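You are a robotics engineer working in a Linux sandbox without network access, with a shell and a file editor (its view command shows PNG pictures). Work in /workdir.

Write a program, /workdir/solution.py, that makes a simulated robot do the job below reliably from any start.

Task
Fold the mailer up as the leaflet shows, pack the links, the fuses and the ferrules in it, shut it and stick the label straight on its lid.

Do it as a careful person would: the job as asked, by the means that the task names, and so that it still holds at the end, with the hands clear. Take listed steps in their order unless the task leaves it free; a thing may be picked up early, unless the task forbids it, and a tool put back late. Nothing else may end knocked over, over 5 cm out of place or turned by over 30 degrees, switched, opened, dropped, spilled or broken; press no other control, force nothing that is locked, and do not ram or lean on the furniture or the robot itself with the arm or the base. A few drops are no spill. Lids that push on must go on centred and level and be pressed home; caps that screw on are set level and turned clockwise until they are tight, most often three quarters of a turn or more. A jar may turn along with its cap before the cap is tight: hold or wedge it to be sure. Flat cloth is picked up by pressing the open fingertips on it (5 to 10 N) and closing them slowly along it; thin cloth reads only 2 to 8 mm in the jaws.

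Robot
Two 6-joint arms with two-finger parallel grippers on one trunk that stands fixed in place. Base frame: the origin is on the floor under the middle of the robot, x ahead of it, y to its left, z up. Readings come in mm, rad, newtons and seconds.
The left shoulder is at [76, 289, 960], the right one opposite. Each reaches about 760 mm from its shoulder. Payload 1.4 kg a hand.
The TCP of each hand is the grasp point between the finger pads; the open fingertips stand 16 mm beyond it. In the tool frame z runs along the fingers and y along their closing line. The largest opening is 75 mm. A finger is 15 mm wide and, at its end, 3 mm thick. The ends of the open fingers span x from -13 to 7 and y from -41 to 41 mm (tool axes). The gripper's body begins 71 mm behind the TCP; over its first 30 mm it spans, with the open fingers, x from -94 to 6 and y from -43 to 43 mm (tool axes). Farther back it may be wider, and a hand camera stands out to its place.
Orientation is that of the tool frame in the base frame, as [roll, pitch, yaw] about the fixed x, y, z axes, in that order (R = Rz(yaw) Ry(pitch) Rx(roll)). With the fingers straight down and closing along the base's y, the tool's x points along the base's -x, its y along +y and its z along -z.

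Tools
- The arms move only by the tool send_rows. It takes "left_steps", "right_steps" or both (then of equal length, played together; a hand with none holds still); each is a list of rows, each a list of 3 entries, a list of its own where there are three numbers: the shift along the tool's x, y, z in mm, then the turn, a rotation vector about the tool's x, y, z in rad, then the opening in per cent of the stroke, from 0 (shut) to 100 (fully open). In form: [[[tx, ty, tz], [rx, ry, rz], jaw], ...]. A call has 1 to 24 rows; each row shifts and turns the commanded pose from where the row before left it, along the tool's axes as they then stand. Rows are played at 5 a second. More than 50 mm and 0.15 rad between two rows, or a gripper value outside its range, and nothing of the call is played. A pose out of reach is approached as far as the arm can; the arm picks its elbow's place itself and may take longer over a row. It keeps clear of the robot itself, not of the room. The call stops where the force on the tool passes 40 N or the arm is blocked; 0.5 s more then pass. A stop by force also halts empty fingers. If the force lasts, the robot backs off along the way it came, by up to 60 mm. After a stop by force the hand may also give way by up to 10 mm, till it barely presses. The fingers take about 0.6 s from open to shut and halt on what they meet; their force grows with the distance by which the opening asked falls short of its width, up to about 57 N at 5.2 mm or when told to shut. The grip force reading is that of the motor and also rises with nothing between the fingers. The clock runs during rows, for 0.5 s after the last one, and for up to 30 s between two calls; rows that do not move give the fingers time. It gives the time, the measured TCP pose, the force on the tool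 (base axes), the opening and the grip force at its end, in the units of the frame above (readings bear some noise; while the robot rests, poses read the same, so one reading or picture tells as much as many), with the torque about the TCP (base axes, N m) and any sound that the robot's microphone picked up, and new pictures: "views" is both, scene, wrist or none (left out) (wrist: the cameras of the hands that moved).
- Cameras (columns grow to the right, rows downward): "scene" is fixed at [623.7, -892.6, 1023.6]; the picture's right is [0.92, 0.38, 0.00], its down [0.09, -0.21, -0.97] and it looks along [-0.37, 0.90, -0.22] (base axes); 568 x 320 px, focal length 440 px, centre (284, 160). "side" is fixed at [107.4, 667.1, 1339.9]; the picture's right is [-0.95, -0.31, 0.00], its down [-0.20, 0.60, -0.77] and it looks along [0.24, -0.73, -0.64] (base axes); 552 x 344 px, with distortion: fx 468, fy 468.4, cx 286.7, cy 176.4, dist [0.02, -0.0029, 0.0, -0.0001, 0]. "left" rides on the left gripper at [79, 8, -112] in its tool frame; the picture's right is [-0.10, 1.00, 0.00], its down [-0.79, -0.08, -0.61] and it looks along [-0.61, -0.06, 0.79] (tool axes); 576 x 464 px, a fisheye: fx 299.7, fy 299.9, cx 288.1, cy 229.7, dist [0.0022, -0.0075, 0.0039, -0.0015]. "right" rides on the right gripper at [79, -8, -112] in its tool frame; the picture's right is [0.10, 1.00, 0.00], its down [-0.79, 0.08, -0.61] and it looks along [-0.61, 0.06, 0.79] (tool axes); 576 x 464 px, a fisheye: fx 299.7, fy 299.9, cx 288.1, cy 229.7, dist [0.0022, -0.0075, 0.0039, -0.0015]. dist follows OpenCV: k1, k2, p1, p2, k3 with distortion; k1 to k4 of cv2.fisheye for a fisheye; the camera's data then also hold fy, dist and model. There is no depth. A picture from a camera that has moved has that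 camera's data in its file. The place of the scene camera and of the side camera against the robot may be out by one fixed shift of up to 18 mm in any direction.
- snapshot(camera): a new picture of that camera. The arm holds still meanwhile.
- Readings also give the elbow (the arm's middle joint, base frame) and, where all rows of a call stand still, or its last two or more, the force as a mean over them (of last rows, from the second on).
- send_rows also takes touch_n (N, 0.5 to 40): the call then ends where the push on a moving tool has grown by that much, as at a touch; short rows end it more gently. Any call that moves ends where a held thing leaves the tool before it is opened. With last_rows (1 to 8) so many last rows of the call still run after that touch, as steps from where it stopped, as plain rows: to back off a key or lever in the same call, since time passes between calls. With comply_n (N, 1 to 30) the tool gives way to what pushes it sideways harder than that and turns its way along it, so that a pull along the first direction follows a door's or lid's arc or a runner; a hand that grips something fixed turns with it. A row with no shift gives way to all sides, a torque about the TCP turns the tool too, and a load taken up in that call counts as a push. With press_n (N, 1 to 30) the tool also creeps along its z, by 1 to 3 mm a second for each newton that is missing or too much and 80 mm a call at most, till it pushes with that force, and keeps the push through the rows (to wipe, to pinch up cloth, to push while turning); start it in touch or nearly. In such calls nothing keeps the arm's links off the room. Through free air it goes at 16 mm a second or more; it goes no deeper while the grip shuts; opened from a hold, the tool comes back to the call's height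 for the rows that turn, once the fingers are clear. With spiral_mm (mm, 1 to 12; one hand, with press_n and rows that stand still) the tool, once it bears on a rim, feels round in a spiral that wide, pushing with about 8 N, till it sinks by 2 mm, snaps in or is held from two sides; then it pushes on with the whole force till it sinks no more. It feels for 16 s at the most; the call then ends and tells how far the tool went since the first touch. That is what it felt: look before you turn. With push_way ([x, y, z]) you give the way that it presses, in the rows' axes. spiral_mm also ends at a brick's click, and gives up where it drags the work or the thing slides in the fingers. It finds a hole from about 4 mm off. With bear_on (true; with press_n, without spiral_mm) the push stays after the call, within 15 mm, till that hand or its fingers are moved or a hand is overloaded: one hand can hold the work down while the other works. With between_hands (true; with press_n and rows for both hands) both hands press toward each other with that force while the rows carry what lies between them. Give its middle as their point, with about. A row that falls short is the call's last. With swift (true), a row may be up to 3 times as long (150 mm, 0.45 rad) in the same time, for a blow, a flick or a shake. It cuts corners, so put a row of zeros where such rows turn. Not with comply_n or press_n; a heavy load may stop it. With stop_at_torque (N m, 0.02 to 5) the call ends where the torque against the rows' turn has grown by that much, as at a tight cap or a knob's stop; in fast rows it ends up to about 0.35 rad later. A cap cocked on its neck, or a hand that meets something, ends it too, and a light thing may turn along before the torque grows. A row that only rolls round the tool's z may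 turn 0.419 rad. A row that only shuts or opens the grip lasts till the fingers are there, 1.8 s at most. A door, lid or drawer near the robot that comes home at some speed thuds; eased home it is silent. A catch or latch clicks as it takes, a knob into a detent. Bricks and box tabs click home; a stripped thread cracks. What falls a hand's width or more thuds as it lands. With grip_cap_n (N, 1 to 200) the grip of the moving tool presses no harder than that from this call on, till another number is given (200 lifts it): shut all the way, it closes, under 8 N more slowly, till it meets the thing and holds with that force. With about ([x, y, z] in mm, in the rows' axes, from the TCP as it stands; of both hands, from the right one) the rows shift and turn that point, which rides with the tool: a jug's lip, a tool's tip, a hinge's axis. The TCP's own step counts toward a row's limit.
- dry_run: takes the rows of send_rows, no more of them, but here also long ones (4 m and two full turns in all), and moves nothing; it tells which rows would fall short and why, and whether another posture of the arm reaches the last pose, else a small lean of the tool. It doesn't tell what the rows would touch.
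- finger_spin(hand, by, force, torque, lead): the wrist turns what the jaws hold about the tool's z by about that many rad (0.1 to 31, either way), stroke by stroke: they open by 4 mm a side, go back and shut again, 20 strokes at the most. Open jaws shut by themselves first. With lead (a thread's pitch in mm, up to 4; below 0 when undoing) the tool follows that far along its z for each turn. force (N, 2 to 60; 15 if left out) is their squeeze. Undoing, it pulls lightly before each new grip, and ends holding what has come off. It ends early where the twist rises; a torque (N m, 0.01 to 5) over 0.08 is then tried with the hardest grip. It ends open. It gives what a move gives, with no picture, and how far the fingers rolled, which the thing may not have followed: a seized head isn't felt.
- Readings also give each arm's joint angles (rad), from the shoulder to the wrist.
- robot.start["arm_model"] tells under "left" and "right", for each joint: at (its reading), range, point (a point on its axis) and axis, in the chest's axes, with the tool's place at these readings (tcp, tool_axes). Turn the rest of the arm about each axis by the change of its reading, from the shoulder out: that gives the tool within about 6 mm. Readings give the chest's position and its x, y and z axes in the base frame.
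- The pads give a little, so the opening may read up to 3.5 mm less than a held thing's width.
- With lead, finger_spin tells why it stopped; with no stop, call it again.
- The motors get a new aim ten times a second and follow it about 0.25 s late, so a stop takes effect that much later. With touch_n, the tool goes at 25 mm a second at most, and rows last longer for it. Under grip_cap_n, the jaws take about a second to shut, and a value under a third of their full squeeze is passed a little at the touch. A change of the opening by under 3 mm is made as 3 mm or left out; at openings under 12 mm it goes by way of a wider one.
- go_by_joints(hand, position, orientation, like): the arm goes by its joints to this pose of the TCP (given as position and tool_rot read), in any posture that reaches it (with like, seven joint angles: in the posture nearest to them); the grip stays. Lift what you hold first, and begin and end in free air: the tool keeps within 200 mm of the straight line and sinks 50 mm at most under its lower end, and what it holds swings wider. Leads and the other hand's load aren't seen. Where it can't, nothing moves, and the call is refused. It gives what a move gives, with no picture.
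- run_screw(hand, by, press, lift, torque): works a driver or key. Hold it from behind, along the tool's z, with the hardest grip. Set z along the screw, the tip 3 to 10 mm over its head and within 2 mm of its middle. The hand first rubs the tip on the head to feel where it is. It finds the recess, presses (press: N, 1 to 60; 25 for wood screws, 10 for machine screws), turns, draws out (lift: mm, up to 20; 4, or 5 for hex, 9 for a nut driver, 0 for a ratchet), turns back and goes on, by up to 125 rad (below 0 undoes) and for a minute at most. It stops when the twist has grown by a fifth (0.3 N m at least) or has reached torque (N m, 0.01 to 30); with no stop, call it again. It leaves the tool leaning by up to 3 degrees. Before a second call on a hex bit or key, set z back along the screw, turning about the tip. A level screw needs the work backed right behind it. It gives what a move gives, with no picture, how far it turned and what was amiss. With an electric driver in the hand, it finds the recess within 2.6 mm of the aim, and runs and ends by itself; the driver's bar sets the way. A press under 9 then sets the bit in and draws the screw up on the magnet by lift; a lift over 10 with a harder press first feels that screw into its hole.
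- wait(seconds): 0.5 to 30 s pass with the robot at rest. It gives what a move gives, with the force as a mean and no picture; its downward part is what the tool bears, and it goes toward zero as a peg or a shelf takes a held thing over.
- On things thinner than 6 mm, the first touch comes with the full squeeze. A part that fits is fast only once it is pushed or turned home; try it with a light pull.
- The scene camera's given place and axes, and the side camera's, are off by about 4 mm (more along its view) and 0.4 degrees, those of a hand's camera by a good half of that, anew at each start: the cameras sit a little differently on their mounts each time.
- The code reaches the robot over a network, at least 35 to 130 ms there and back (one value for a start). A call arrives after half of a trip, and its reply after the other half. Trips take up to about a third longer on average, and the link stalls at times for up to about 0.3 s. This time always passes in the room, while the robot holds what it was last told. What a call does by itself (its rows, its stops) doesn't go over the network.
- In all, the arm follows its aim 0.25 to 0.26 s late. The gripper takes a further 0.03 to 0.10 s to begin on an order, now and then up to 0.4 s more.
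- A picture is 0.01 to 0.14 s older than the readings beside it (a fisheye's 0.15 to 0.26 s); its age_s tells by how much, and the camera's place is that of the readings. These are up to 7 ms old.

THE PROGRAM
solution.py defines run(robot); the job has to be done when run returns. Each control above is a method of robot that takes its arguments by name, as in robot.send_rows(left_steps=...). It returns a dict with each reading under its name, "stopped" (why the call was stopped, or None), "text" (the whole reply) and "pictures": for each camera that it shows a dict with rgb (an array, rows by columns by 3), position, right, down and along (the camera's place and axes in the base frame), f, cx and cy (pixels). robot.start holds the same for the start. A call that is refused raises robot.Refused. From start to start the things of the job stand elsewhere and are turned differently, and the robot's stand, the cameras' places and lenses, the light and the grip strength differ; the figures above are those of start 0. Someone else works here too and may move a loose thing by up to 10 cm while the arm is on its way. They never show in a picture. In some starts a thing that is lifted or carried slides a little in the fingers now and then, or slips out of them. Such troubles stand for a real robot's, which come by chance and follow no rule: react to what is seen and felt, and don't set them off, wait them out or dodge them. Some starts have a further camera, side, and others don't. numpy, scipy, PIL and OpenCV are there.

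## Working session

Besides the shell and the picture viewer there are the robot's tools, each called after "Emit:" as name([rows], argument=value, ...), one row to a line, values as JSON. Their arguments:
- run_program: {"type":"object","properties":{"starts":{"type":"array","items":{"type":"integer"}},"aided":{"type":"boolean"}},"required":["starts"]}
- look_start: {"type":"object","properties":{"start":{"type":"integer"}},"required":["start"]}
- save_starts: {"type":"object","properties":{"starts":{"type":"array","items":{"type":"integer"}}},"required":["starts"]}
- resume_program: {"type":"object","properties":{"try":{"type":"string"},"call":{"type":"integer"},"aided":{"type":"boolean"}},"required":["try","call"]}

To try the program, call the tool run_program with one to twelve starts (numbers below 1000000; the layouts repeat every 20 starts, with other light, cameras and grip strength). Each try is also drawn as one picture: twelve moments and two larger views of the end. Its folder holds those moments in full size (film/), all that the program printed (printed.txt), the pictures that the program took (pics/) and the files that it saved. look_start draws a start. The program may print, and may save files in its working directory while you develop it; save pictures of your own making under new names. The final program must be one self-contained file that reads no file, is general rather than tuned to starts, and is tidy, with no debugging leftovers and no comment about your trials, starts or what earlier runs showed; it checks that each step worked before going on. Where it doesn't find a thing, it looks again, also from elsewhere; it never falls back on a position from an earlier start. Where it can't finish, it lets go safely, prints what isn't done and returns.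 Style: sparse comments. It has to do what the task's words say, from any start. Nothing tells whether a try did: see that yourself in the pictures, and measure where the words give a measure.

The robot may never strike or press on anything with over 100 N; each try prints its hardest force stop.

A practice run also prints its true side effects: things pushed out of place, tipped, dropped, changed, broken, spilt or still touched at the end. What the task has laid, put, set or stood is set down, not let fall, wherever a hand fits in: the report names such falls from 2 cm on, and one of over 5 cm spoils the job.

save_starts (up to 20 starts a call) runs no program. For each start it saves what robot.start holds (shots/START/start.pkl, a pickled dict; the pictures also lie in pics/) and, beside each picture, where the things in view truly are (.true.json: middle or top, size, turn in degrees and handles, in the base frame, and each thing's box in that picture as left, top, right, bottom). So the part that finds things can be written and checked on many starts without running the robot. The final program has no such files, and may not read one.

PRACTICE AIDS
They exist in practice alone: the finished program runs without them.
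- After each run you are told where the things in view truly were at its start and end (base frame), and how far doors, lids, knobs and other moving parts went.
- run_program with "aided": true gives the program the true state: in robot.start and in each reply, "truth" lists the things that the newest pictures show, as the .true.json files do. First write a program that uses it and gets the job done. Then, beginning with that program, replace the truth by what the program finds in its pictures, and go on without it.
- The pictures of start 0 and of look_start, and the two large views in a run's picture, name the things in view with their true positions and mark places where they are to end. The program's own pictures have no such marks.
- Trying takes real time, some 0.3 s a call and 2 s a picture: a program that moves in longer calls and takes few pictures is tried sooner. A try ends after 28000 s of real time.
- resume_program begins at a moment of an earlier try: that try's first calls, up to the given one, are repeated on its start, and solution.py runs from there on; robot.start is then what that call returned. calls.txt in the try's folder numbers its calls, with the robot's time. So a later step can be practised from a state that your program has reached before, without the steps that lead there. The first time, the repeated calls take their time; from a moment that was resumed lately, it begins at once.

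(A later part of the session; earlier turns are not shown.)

View /workdir/runs/138_start100/film.png

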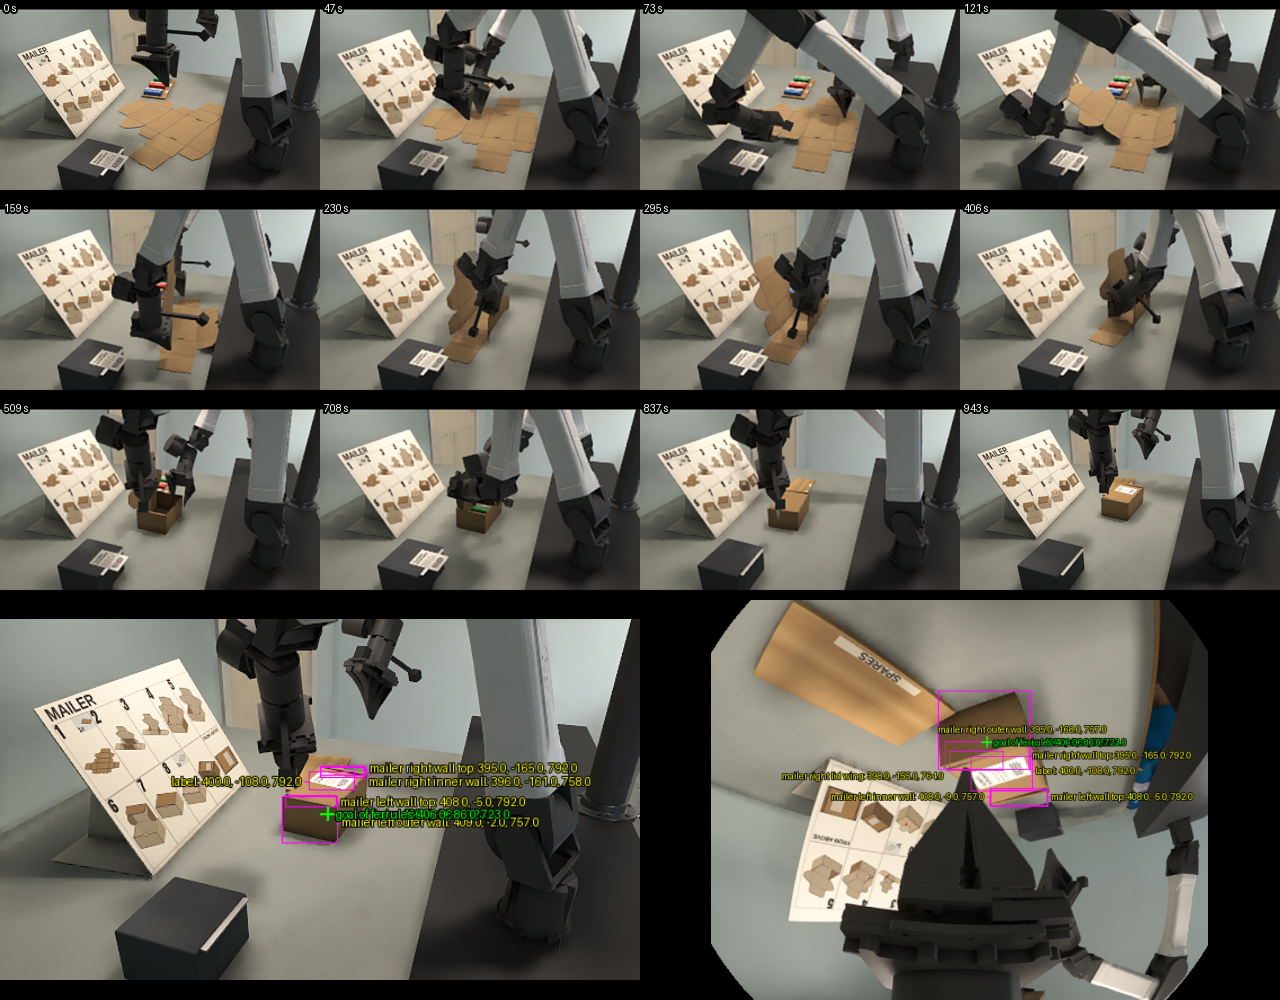

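```bash
cd /workdir && ls runs/138_start100 runs/138_start100/film; wc runs/138_start100/calls.txt; sed -n 270,420p runs/138_start100/calls.txt | cut -c1-170
```

```text
runs/138_start100:
calls.txt
film
film.png
pics
printed.txt
solution.py

runs/138_start100/film:
00_0s.png
01_47s.png
02_73s.png
03_121s.png
04_159s.png
05_230s.png
06_295s.png
07_406s.png
08_509s.png
09_708s.png
10_837s.png
11_943s.png
  500  2000 10668 runs/138_start100/calls.txt
270 555.3 s snapshot
271 556.8 s send_rows
272 556.9 s snapshot
273 559.9 s send_rows
274 562.7 s send_rows
275 568.2 s send_rows
276 569.4 s send_rows
277 569.5 s snapshot
278 569.7 s snapshot
279 571.8 s send_rows
280 573.3 s send_rows
281 574.9 s send_rows
282 576.8 s send_rows
283 577.6 s send_rows
284 577.7 s snapshot
285 577.9 s snapshot
286 578.8 s send_rows
287 578.9 s snapshot
288 579.1 s snapshot
289 583.4 s send_rows
290 584.3 s send_rows
291 584.4 s snapshot
292 585.4 s send_rows
293 586.4 s send_rows
294 586.5 s snapshot
295 587.9 s send_rows
296 588.0 s snapshot
297 591.0 s send_rows
298 593.8 s send_rows
299 599.3 s send_rows
300 600.7 s send_rows
301 600.8 s snapshot
302 601.0 s snapshot
303 602.9 s send_rows
304 604.4 s send_rows
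305 606.0 s send_rows
306 607.6 s send_rows
307 608.5 s send_rows
308 608.6 s snapshot
309 608.7 s snapshot
310 612.7 s send_rows
311 615.3 s send_rows
312 615.5 s snapshot
313 615.6 s snapshot
314 619.9 s send_rows
315 621.0 s send_rows
316 624.0 s send_rows
317 626.2 s send_rows
318 631.1 s send_rows
319 633.5 s send_rows
320 635.0 s send_rows
321 635.1 s snapshot
322 635.2 s snapshot
323 637.6 s send_rows
324 640.0 s send_rows
325 642.9 s send_rows
326 645.5 s send_rows
327 645.6 s snapshot
328 645.8 s snapshot
329 649.7 s send_rows
330 651.8 s send_rows
331 654.6 s send_rows
332 656.0 s send_rows
333 661.2 s send_rows
334 669.8 s wait
335 672.9 s send_rows
336 673.0 s snapshot
337 673.1 s snapshot
338 676.5 s send_rows
339 679.3 s send_rows
340 681.9 s send_rows
341 684.7 s send_rows
342 684.8 s snapshot
343 685.0 s snapshot
344 688.4 s send_rows
345 690.4 s send_rows
346 693.3 s send_rows
347 694.5 s send_rows
348 699.8 s send_rows
349 708.4 s wait
350 711.5 s send_rows
351 711.6 s snapshot
352 711.8 s snapshot
353 715.3 s send_rows
354 718.4 s send_rows
355 721.2 s send_rows
356 724.5 s send_rows
357 724.6 s snapshot
358 724.7 s snapshot
359 730.8 s send_rows
360 733.0 s send_rows
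361 736.3 s send_rows
362 738.6 s wait
363 741.0 s send_rows
364 741.1 s snapshot
365 741.3 s snapshot
366 743.5 s send_rows
367 745.4 s send_rows
368 746.8 s send_rows
369 751.4 s send_rows
370 753.0 s send_rows
371 753.1 s snapshot
372 753.3 s snapshot
373 754.9 s send_rows
374 755.1 s snapshot
375 755.2 s snapshot
376 759.0 s send_rows
377 759.1 s snapshot
378 759.3 s snapshot
379 764.9 s send_rows
380 768.5 s send_rows
381 771.7 s send_rows
382 792.4 s wait
383 794.8 s send_rows
384 794.9 s snapshot
385 795.1 s snapshot
386 797.4 s send_rows
387 799.2 s send_rows
388 800.6 s send_rows
389 804.5 s send_rows
390 806.1 s send_rows
391 806.2 s snapshot
392 806.4 s snapshot
393 808.0 s send_rows
394 808.1 s snapshot
395 808.3 s snapshot
396 810.1 s send_rows
397 812.9 s send_rows
398 813.0 s snapshot
399 815.7 s send_rows
400 815.9 s snapshot
401 817.7 s send_rows
402 819.9 s send_rows
403 821.3 s send_rows
404 822.6 s send_rows
405 824.0 s send_rows
406 825.4 s send_rows
407 829.4 s send_rows
408 831.3 s send_rows
409 832.1 s send_rows
410 833.4 s send_rows
411 836.8 s send_rows
412 837.7 s go_by_joints
413 839.3 s send_rows
414 840.1 s send_rows
415 841.0 s send_rows
416 841.8 s send_rows
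417 842.6 s send_rows
418 843.5 s send_rows
419 844.3 s send_rows
420 845.6 s send_rows
```

```bash
cd /workdir && sed -n 420,500p runs/138_start100/calls.txt | awk '{printf "%s:%s:%s  ", $1,$2,substr($4,1,4)}'; echo; ls runs/138_start100/pics | grep png | awk -F_ '$1>=350' | tr '\n' ' '; cat mont.py; cat see.py | head -60
```

```text
420:845.6:send  421:847.4:send  422:848.2:go_b  423:850.1:send  424:850.9:send  425:851.8:send  426:852.6:send  427:853.8:send  428:855.4:send  429:856.3:go_b  430:857.7:send  431:858.5:send  432:859.4:send  433:860.2:send  434:861.1:send  435:861.9:send  436:863.9:send  437:864.8:go_b  438:866.7:send  439:867.6:send  440:868.5:send  441:869.3:send  442:870.2:send  443:871.1:send  444:871.9:send  445:872.9:send  446:873.7:send  447:874.5:send  448:875.4:send  449:875.5:snap  450:875.6:snap  451:876.8:send  452:877.6:go_b  453:880.9:send  454:882.9:send  455:883.8:go_b  456:885.9:send  457:888.3:send  458:889.5:send  459:890.4:send  460:892.0:send  461:892.9:send  462:893.7:send  463:895.5:send  464:896.4:send  465:897.2:send  466:898.1:send  467:899.3:send  468:900.1:send  469:902.2:send  470:903.1:go_b  471:905.1:send  472:905.2:snap  473:905.4:snap  474:907.0:send  475:912.3:send  476:913.1:go_b  477:915.0:send  478:915.8:send  479:916.6:send  480:917.5:send  481:919.3:send  482:921.2:send  483:922.0:go_b  484:923.8:send  485:924.7:send  486:925.5:send  487:926.5:send  488:928.1:send  489:929.9:send  490:930.8:go_b  491:932.2:send  492:933.1:send  493:933.9:send  494:934.8:send  495:937.1:send  496:938.0:go_b  497:940.0:send  498:940.1:snap  499:940.3:snap  500:942.5:send  
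351_left.png 352_right.png 355_left.png 356_right.png 365_left.png 366_right.png 371_left.png 372_right.png 381_left.png 382_right.png 387_left.png 388_right.png 397_left.png 398_right.png 403_left.png 404_right.png 410_left.png 411_right.png 418_left.png 419_right.png 421_left.png 422_right.png 424_left.png 425_right.png 432_left.png 433_right.png 439_left.png 440_right.png 442_left.png 443_right.png 446_left.png 448_left.png 498_left.png 499_right.png 522_left.png 523_right.png 549_left.png 550_right.png import sys, cv2, numpy as np
# usage: mont.py out cols scale [crop x0,y0,x1,y1|-] [rot] files...
out, cols, sc, crop, rot = sys.argv[1], int(sys.argv[2]), float(sys.argv[3]), sys.argv[4], int(sys.argv[5])
ims=[]
for f in sys.argv[6:]:
    im=cv2.imread(f)
    if crop!='-':
        x0,y0,x1,y1=map(int,crop.split(',')); im=im[y0:y1,x0:x1]
    if rot: im=im[::-1,::-1]
    im=cv2.resize(im,None,fx=sc,fy=sc,interpolation=cv2.INTER_CUBIC if sc>1 else cv2.INTER_AREA)
    cv2.putText(im,f.split('/')[-1][:-4],(3,12),0,0.4,(0,255,255),1)
    ims.append(im)
h=max(i.shape[0] for i in ims); w=max(i.shape[1] for i in ims)
ims=[np.pad(i,((0,h-i.shape[0]),(0,w-i.shape[1]),(0,0))) for i in ims]
while len(ims)%cols: ims.append(np.zeros_like(ims[0]))
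cv2.imwrite(out,np.vstack([np.hstack(ims[i:i+cols]) for i in range(0,len(ims),cols)]))
# dev: loads the code base and draws overlays
import glob,sys,pickle,json,time
from scipy.linalg import block_diag
exec(''.join(open(f).read() for f in sorted(glob.glob('/workdir/src/[a-g]_*.py'))))
np.set_printoptions(precision=1,suppress=True,linewidth=170)
def truth(s): return {t['name']:t for f in glob.glob(f'/workdir/shots/{s}/pics/*.true.json') for t in json.load(open(f))['things']}
def overlay(S,v,k=1.5,gain=1):
    im=cv2.resize(np.uint8(np.clip(v.lens['rgb'][...,::-1]*float(gain),0,255)),None,fx=k,fy=k,interpolation=cv2.INTER_CUBIC); e=Edges(v,S.frames(),S.angles); m,sh=e.match(np.hypot(1,1.2*e.per_mm))
    for c in cv2.findContours(np.uint8(cv2.resize(v.free,None,fx=k,fy=k)<5000),cv2.RETR_LIST,1)[0]: cv2.polylines(im,[c],True,(255,120,0))
    for p,s,i in zip(e.at,sh,e.inner): cv2.circle(im,tuple(np.int32(((p+.5)*k-.5)*8)),10,((0,255,255) if i else (0,255,0)) if s>.3 else (0,0,255),-1,cv2.LINE_AA,3)
    return im
def sheet(ims,cols=3,out='/workdir/v/a.png'):
    ims=list(ims)
    while len(ims)%cols: ims.append(ims[0]*0)
    cv2.imwrite(out,np.vstack([np.hstack(ims[i:i+cols]) for i in range(0,len(ims),cols)]))
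import os
exec(open('/workdir/x_dev.py').read().replace("LOG=open('log.txt','w')","LOG=sys.stdout").replace('def print','def _print'))
def picture(run,n,hand):
    f=f'{run}/pics/{n:03d}_{hand}'; d=json.load(open(f+'.json')); d['rgb']=cv2.imread(f+'.png')[...,::-1].copy(); return d
def pictures(run): return sorted((int(os.path.basename(f).split('_')[0]),f.split('_')[-1][:-4]) for f in glob.glob(run+'/pics/*.png'))
def looks(run):
    "yields record, job before the look, views"
    P=pictures(run); T=[(a[0],b[0]) for a,b,c in zip(P,P[1:],P[2:]) if (a[1],b[1],c[1])==('left','right','scene') and a[0]]
    for rec in pickle.load(open(run+'/looks.pkl','rb')):
        j=unplain(Dev,rec['before'])
        if 'pics' in rec: pics=[{**p,'rgb':cv2.imdecode(p['rgb'],1)} for p in rec['pics']]
        else: pics=[picture(run,n,h) for n,h in zip(T.pop(0),HANDS)]
        yield rec,j,(lambda j=j,pics=pics:[View(j.arms[h],p,j.arms.values()) for h,p in zip(HANDS,pics)])
def spots(run):
    for rec in pickle.load(open(run+'/spots.pkl','rb')):
        j=unplain(Dev,rec['before']); p=rec['pic']; p={**p,'rgb':cv2.imdecode(p['rgb'],1)}
        yield rec,j,View(j.arms[rec['hand']],p,j.arms.values())
def show(v,T=None,size=None,z=0):
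    im=np.uint8(v.lens['rgb'][...,::-1]).copy()
    for c in cv2.findContours(np.uint8(v.free<5000),cv2.RETR_LIST,1)[0]: cv2.polylines(im,[c],True,(255,120,0))
    if T is not None: [cv2.circle(im,tuple(p),10,(0,255,255),-1,cv2.LINE_AA,3) for p in np.int32(v.pixels(apply(inv(v.camera())@T,border(size,0)+UP*z))*8)]
    return im
```

```bash
cd /workdir && P=runs/138_start100/pics; python3 mont.py v/a.png 4 0.62 - 1 $P/387_left.png $P/388_right.png $P/397_left.png $P/398_right.png $P/403_left.png $P/404_right.png $P/410_left.png $P/411_right.png $P/418_left.png $P/419_right.png $P/421_left.png $P/422_right.png $P/424_left.png $P/425_right.png $P/432_left.png $P/433_right.png; python3 mont.py v/b.png 4 0.62 - 1 $P/439_left.png $P/440_right.png $P/442_left.png $P/443_right.png $P/446_left.png $P/448_left.png $P/498_left.png $P/499_right.png $P/522_left.png $P/523_right.png $P/549_left.png $P/550_right.png
```

```text
(no output)
```

View /workdir/v/a.png

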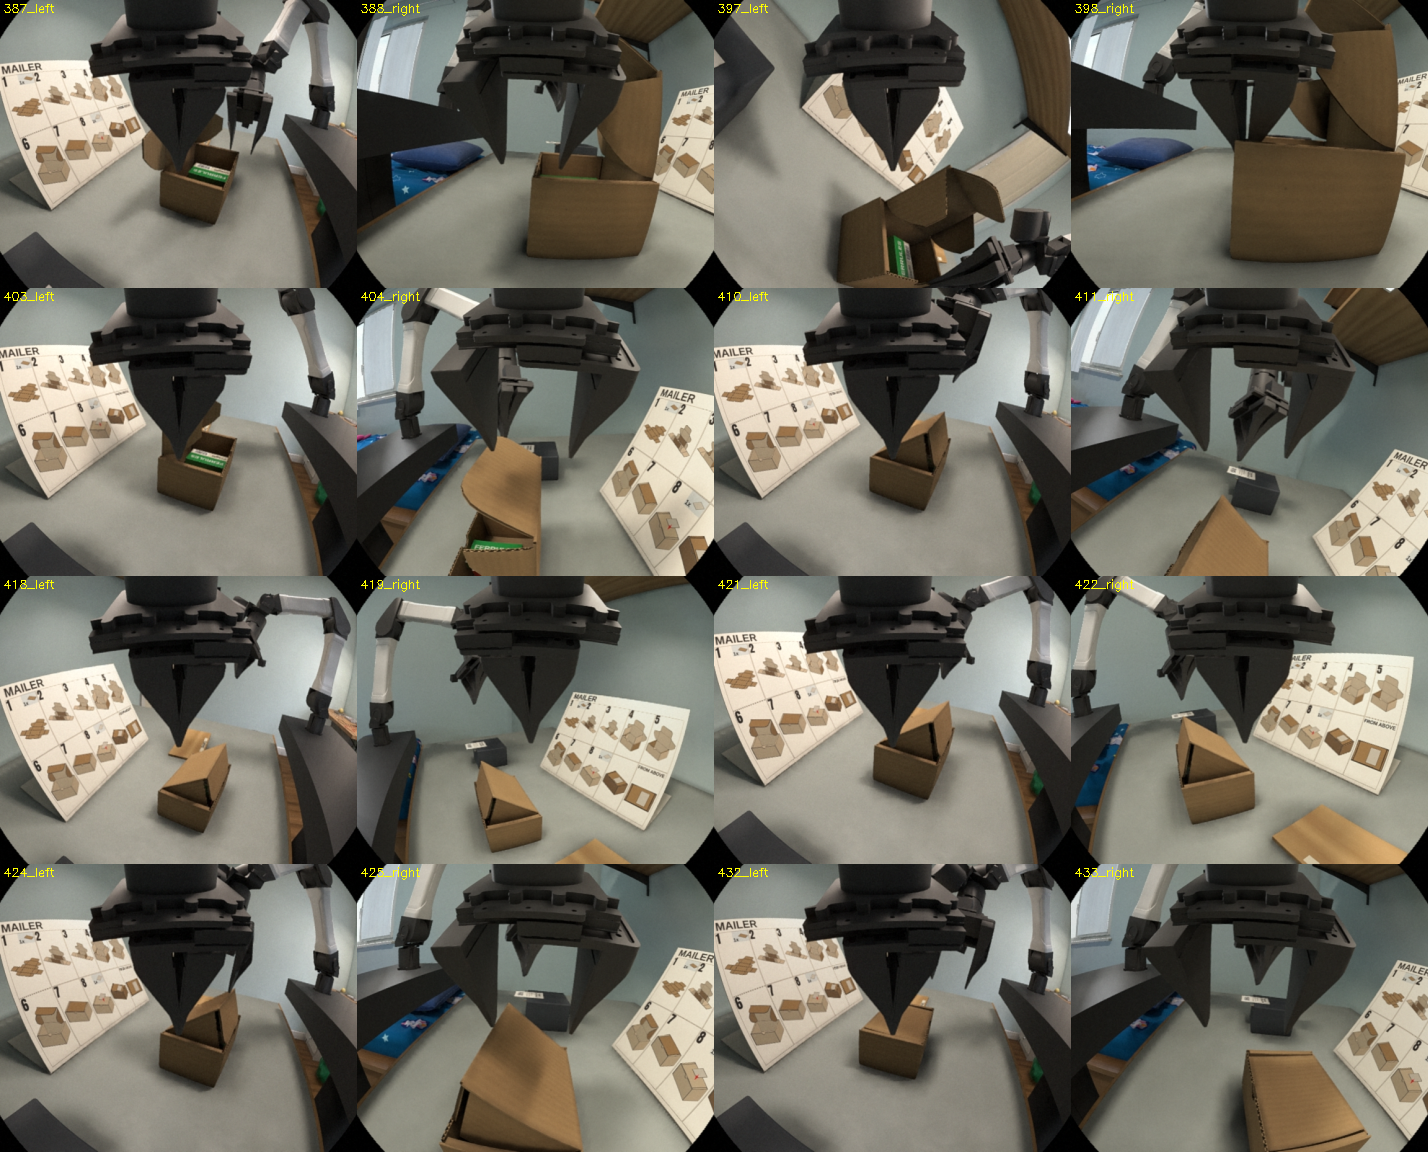

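View /workdir/v/b.png

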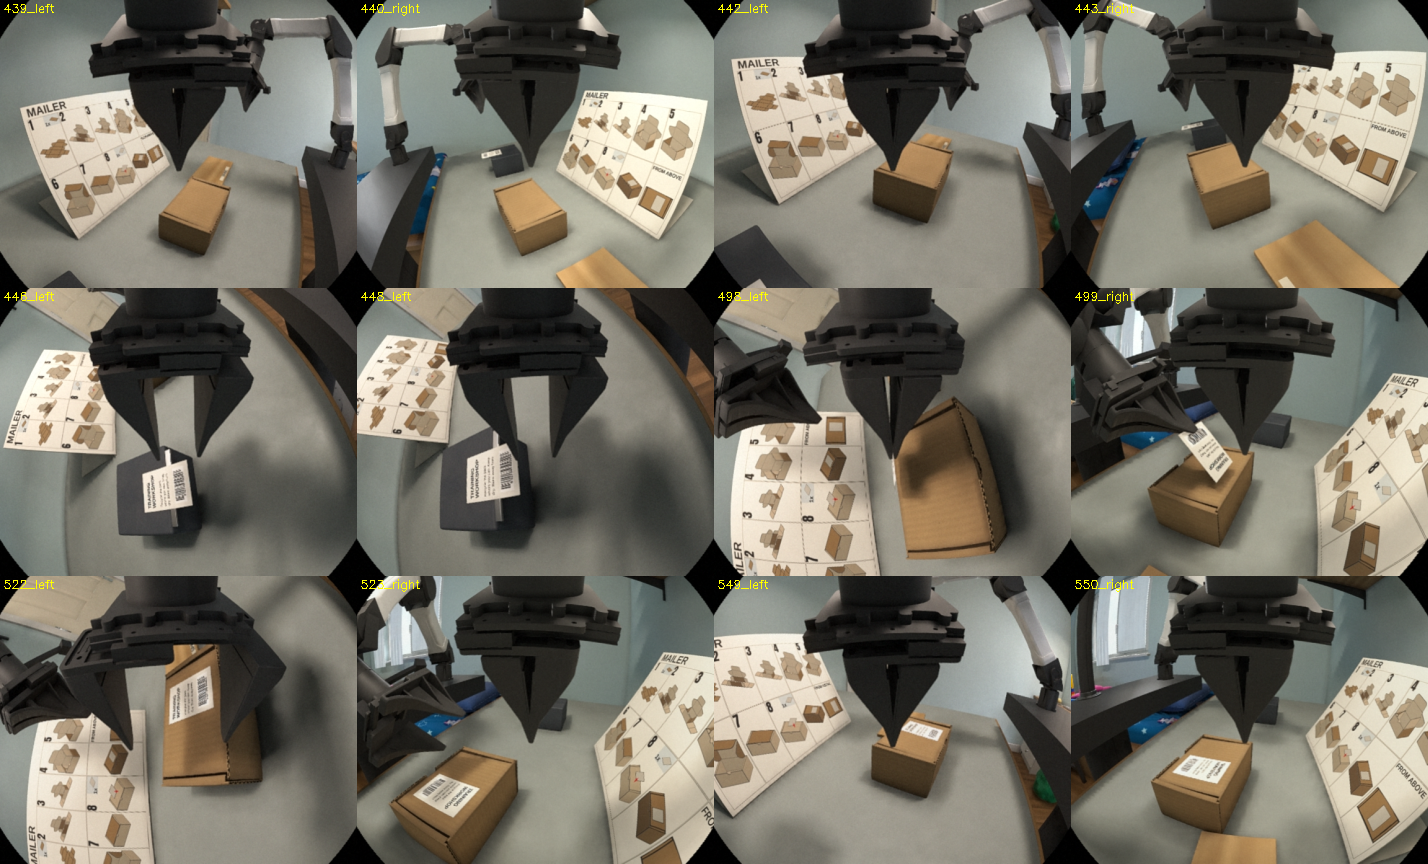

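```bash
cd /workdir && cat x_dev.py && cat b.py lg.sh an.py
```

```text
def wrap(a):
    return (a + math.pi) % (2 * math.pi) - math.pi



import pickle, time, sys, copy
np.set_printoptions(precision=1,suppress=True,linewidth=170)
LOG=open('log.txt','w')
def log(*a): LOG.write(' '.join(map(str,a))+'\n'); LOG.flush()
def short(n): return n.replace('left ','L').replace('right ','R').replace(' wall','').replace('wall ','').replace(' ear','E').replace('lid ','').replace(' flap','')
I=lambda v:','.join(str(int(round(x))) for x in v)
def plain(job):
    d={k:v for k,v in vars(job).items() if k not in ('robot','arms','hands','sight','states','looks','spots','move','seen','fetch')}
    return pickle.dumps((d,{h:{**vars(a),'aim':tuple(a.aim)} for h,a in job.arms.items()},{k:v for k,v in vars(job.sight).items() if k not in('arms','doubt','seen')}))
def unplain(cls,state,robot=None):
    d,A,S=pickle.loads(state); s=cls.__new__(cls); vars(s).update(d); s.robot=robot; s.arms={}; s.states={}; s.looks=[]; s.spots=[]
    for h,v in A.items(): a=s.arms[h]=Arm.__new__(Arm); a.adrift=True; vars(a).update(v); a.aim=Way(*a.aim)
    s.hands={h:Hand(s,h) for h in HANDS}; s.sight=Sight(s.arms.values()); vars(s.sight).update(S); return s
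PICS=[]
class Tap:
    "counts calls, keeps truth"
    def __init__(s,robot): s.r=robot; s.start=robot.start; s.Refused=robot.Refused; s.job=None
    def __getattr__(s,name):
        def f(**k):
            j=s.job
            if j.film and name=='send_rows': k['views']=j.film
            r=getattr(s.r,name)(**k); j.n+=1; j.clock=r.get('clock',j.clock)
            if name=='snapshot' and k['camera'] in HANDS: p=r['pictures'][k['camera']]; PICS.append({**p,'rgb':cv2.imencode('.png',p['rgb'])[1]})
            for t in r.get('truth',[]): j.true[t['name']]=t; j.fresh[t['name']]=j.n
            for l in r.get('text','').split('\n'):
                if re.search('leant|heard|stopped in|out of reach',l): log('  !',j.n,re.sub(r'out of reach, approached as far as the arm can: row \d+|the arm would ','',l)[:110])
            return r
        return f
class Dev(Job):
    def __init__(s,robot):
        s.n=0; s.clock=0; s.true={t['name']:t for t in robot.start.get('truth',[])}; s.fresh={}; s.states={}; s.looks=[]; s.spots=[]; s.gauge=None; s.told={}; s.film=None; s.loud=0; s.fix=1; s.depth=0
        super().__init__(robot)
    def keeping_aims(s,*a): r=super().keeping_aims(*a); s.fit=r or 0; return r
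    def save(s): s.states[s.n]=plain(s)
    def dump(s): pickle.dump(s.states,open('states.pkl','wb')); pickle.dump(s.looks,open('looks.pkl','wb')); pickle.dump(s.spots,open('spots.pkl','wb'))
    def move(s,paths,*a,**k):
        f=sys._getframe(1)
        while f.f_code.co_name in ('move','reach'): f=f.f_back
        s.depth+=1
        try: super().move(paths,*a,**k)
        finally:
            s.depth-=1
            if not s.depth:
                s.save()
                if s.loud: log(' ',s.n,f.f_code.co_name,*[f"{h[0]} e{I(inv(s.box)[:3,:3]@gap(s.aim(h).T,s.arms[h].tip())[:3]*(1,SIDE[h],1))} F{I(s.arms[h].force)} w{s.arms[h].width:.0f}" for h in paths],s.changes() if s.film else '')
    def wait(s,t): super().wait(t); s.save()
    def true_box(s): m=s.true['mailer']; return flat(*m['centre'][:2],721.4,math.radians(m['yaw']+90))
    def true_angles(s): return np.array([s.true.get('mailer '+n,{}).get('now',0) for n in CREASES])
    def changes(s):
        txt=''
        if not s.true: return txt
        B=s.true_box(); d=np.r_[B[:2,3],math.degrees(yaw_of(B)),s.true['mailer']['tilt'] or 0]
        if abs(d-s.told.get('box',0)).max()>2.5: txt+=' box'+I(d); s.told['box']=d
        for n,a in zip(CREASES,s.true_angles()):
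            if abs(a-s.told.get(n,0))>2.5: txt+=f' {short(n)}={a:.0f}'; s.told[n]=a
        for n in THINGS:
            t=s.true.get(n)
            if t:
                d=np.r_[t['centre'],t['yaw'],t['tilt'] or 0]
                rel=np.r_[apply(inv(B),t['centre']),t['yaw']-math.degrees(yaw_of(B)),d[4]]; s.told.setdefault(n+'r',rel)
                if abs(d-s.told.setdefault(n,d)).max()>3 and abs(rel-s.told[n+'r']).max()>2: txt+=f' {n}@'+I(rel); s.told[n]=d; s.told[n+'r']=rel
        return txt
    def survey(s):
        super().survey(); s.save()
        if s.true:
            s.gauge=s.box@inv(s.true_box())
            log(s.n,'surveyed',s.changes(),'gauge',I(gap(s.true_box(),s.box)*(1,1,1,57,57,57)),*[n[0:2]+I((s.things[n][:3,3]-apply(s.gauge,s.true[n]['centre']))[:2]) for n in THINGS])
    def spot(s,name,hand,*a):
        before=plain(s); r=super().spot(name,hand,*a); t=s.true.get(name); s.save()
        if t and s.gauge is not None:
            s.spots.append(dict(name=name,hand=hand.name,before=before,pic=PICS[-1],true=t))
            log(' ',s.n,'spot',name,r is not None and I(np.r_[r[:3,3]-apply(s.gauge,t['centre']),(math.degrees(yaw_of(r))-t['yaw']+90*(name=='label')+90)%180-90]),s.changes())
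        else: log(' ',s.n,'spot',name,r is not None and I(r[:3,3]))
        return r
    def look(s,expected=None,slid=6,strict=True,earlier=()):
        k=dict(slid=slid,strict=strict)
        before,n,t=plain(s),s.n,time.process_time(); s.sight.margins={}
        try: super().look(expected,earlier=earlier,**k)
        finally:
            t=time.process_time()-t; txt=''; m=s.n
            if s.true:
                s.robot.snapshot(camera='scene'); A=s.true_angles(); B=s.gauge@s.true_box(); e=gap(B,s.box)[[0,1,5]]*(1,1,57.3)
                txt=s.changes()+' | e'+I(e)+(f' FIT{s.fit:.2f}' if s.fit<.3 else ''); ok=np.array([s.fresh.get('mailer '+c,0)>=n for c in CREASES])
                for c,name in enumerate(CREASES):
                    d=s.sight.angles[c]-A[c]; mg=s.sight.margins.get(name)
                    if mg is not None or (abs(d)>5 and ok[c]): txt+=f" {short(name)}{d:+.0f}"+(f'({mg:.0f})' if mg is not None else '')+('' if ok[c] else '?')
                    if abs(d)>6 and ok[c] and s.fix: s.sight.angles[c]=A[c]; txt+='!'
                if (norm(e[:2])>9 or abs(e[2])>4) and s.fix: s.sight.put(B); txt+=' PLACE!'
                s.looks.append(dict(pics=PICS[-2:],n=n,m=m,before=before,expected=expected,k=k,angles=A,fresh=ok,box=B,true=copy.deepcopy(s.true)))
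            else: txt=f' fit{s.fit:.2f} box'+I(s.sight.place*(1,1,57.3))+''.join(f' {short(c)}={s.angles[c]:.0f}({g:.0f})' for c,g in s.sight.margins.items())
            log(f' {m} look'+txt+(f' {t:.0f}s' if t>4 else '')); s.save()
def traced(f):
    def g(*a,**k):
        j=getattr(a[0],'job',a[0])
        if not hasattr(j,'n'): return f(*a,**k)
        log(j.n,f.__name__,getattr(a[0],'name',' ')[0],*[x for x in a[1:3] if isinstance(x,(int,str))],f't={j.clock:.0f}'); j.save(); return f(*a,**k)
    return g
for name in 'drag slide crease_walls raise_back_wall raise_front_wall grip_front_wall fold_ear trim_back_wall stand_side roll_side latch_side pack grip_lid fold_tuck fold_wing shut_lid peel_label lay_label lies_inside withdraw'.split():
    if name in globals(): globals()[name]=traced(globals()[name])
def print(*a): log('##',*[str(x)[:120] for x in a])
def begin(robot):
    tap=Tap(robot); job=tap.job=unplain(Dev,STATE,tap) if STATE else Dev(tap); return job
def stepwise(g,film='both'):
    "every way a call of its own, with pictures"
    g.film=film; g.loud=1; old=g.move
    def move(paths,*a,**k):
        if len(paths)>1 or g.depth: return old(paths,*a,**k)
        (h,W),=paths.items()
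        for w in W: old({h:[w]},*a,**k)
    g.move=move
def snap(g,tag,hands=HANDS):
    before=plain(g); g.views(hands)
    if g.true: g.robot.snapshot(camera='scene')
    for h,p in zip(hands,PICS[-len(hands):]): g.spots.append(dict(name=tag,hand=h,before=before,pic=p,true=copy.deepcopy(g.true.get('label'))))
    t=g.true.get('label')
    if t: log(' ',g.n,'snap',tag,'label-tip',I(inv(g.box)[:3,:3]@(apply(g.gauge,t['centre'])-g.arms[LEFT].tip()[:3,3])),'yaw',t['yaw'],'tilt',t['tilt'],f'w{g.arms[LEFT].width:.1f}')
def whole(job, first=0):
    if not first: job.survey()
    for _, *step in STEPS[first:]: job.attempt(*step)
if 'lay_label' in globals():
    _lay=lay_label
    def lay_label(hand,slipped):
        g=hand.job
        if not hasattr(g,'n'): return _lay(hand,slipped)
        log(' turned',round(slipped*57.3,1))
        if g.true: snap(g,'hover',[RIGHT]); pass
        _lay(hand,slipped); g.film=None; g.loud=0
def tabtrace(g,hand,every=2):
    "latch sweeps in short calls, with the tab's true place"
    g.film='scene' if hand.name==RIGHT else 'both'; old=g.move
    def move(paths,*a,**k):
        if g.depth: return old(paths,*a,**k)
        (h,W),=paths.items()
        for i in range(0,len(W),every):
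            old({h:W[i:i+every]},*a,**k)
            o,t,n=[g.true[f'mailer {h} {p}']['now'] for p in ('outer wall','wall top','inner wall')]; p=on_inner_wall(o,t,n,69)[0]+1.4*across(o+t+n+90)
            log(g.n,f'o{o:.1f} t{t:.0f} i{n:.0f} foot v{p[1]:.1f} z{p[2]:.1f} tip',I(hand.local()),'palm',I(hand.local(PALM)),f'w{hand.arm.width:.1f} F',I(hand.arm.force),g.changes().split(' R')[0][:20])
    g.move=move
import sys, pickle, glob, os
# b.py "code" [run call]
open('solution.py','w').write('def run(robot): print("BUILD FAILED")')
src=''.join(open(f).read() for f in sorted(glob.glob('src/[a-g]_*.py'))).replace('\ndef run(robot)','\ndef final(robot)')+open('x_dev.py').read()
st=pickle.load(open(glob.glob(f'runs/{sys.argv[2]}*/states.pkl')[0],'rb'))[int(sys.argv[3])] if len(sys.argv)>2 else None
code=src+f'\nSTATE={st!r}\ndef run(robot):\n    g=job=begin(robot); L,R=g.hands.values()\n    try:\n        '+sys.argv[1].replace('\n','\n        ')+'\n        log(g.n,"END",g.clock)\n    except Trouble as e: log(g.n,"TROUBLE",str(e)[:150])\n    except Exception:\n        import traceback; log(traceback.format_exc()[-700:])\n    finally: g.dump()\n'
compile(code,'s','exec'); open('solution.py','w').write(code)
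# lg.sh [n runs] [pattern]
for d in $(ls -d runs/* | tail -${1:-1}); do echo "== ${d#runs/}"; grep -E "${2:-.}" $d/log.txt | tr -s ' ' | cut -c1-${3:-190}; done
# an.py N: anomalies of the last N runs
import sys,glob,re
for d in sorted(glob.glob('/workdir/runs/*'))[-int(sys.argv[1]):]:
    L=[re.sub(r'\s+',' ',l.strip()) for l in open(d+'/log.txt')]; out=[]; last={}; step=''; n=0; keep=0
    for l in L:
        m=re.match(r'\d+ (\w+) .*t=\d+',l)
        if m: step=re.sub(r' t=\d+','',l); n=0; continue
        l=re.sub(r' [LR](top|inner)[+-][5-7]\b(?!\()','',l)
        exp=re.findall(r'(\w+)([+-]\d+)\((\d+)\)(\??)',l); n+=bool(exp); why=''
        if re.search('##|TROUBLE|Error|leant|limit|out of reach|blocked|thud',l): why='!'; keep=0
        elif exp and n>1 and not re.search('trim|crease|stand_side|shut',step): why='again'
        elif any(abs(int(e))>11 and not q for _,e,_,q in exp): why='est'
        elif ' spot ' in l and ('False' in l or max(map(abs,map(int,re.search(r'spot \w+ (\S+)',l).group(1).split(','))))>10): why='spot'
        elif (e:=re.search(r'\| e(\S+)',l)) and max(map(abs,map(int,e.group(1).split(","))))>9: why="place"
        elif re.search(r'FIT(-|0\.[01])',l): why='fit'
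        if why: out.append(f'[{step}] {l[:150]}')
        for k,v in re.findall(r'(links|fuses|ferrules|label)@(\S+)',l): last[k]=v
        for k,v in re.findall(r'\b(tuck|[LR]wing|[LR]frontE|[LR]backE|[LR]inner)=(\d+)',l):
            if re.search(k+r'[+-]\d+\(',l): last.setdefault(k,[]).append(v)
    print('==',d[14:],L[-1][:40],*[f"{k}:{v if isinstance(v,str) else '/'.join(v)}" for k,v in last.items()])
    for o in out[:14]: print('  ',o)
```

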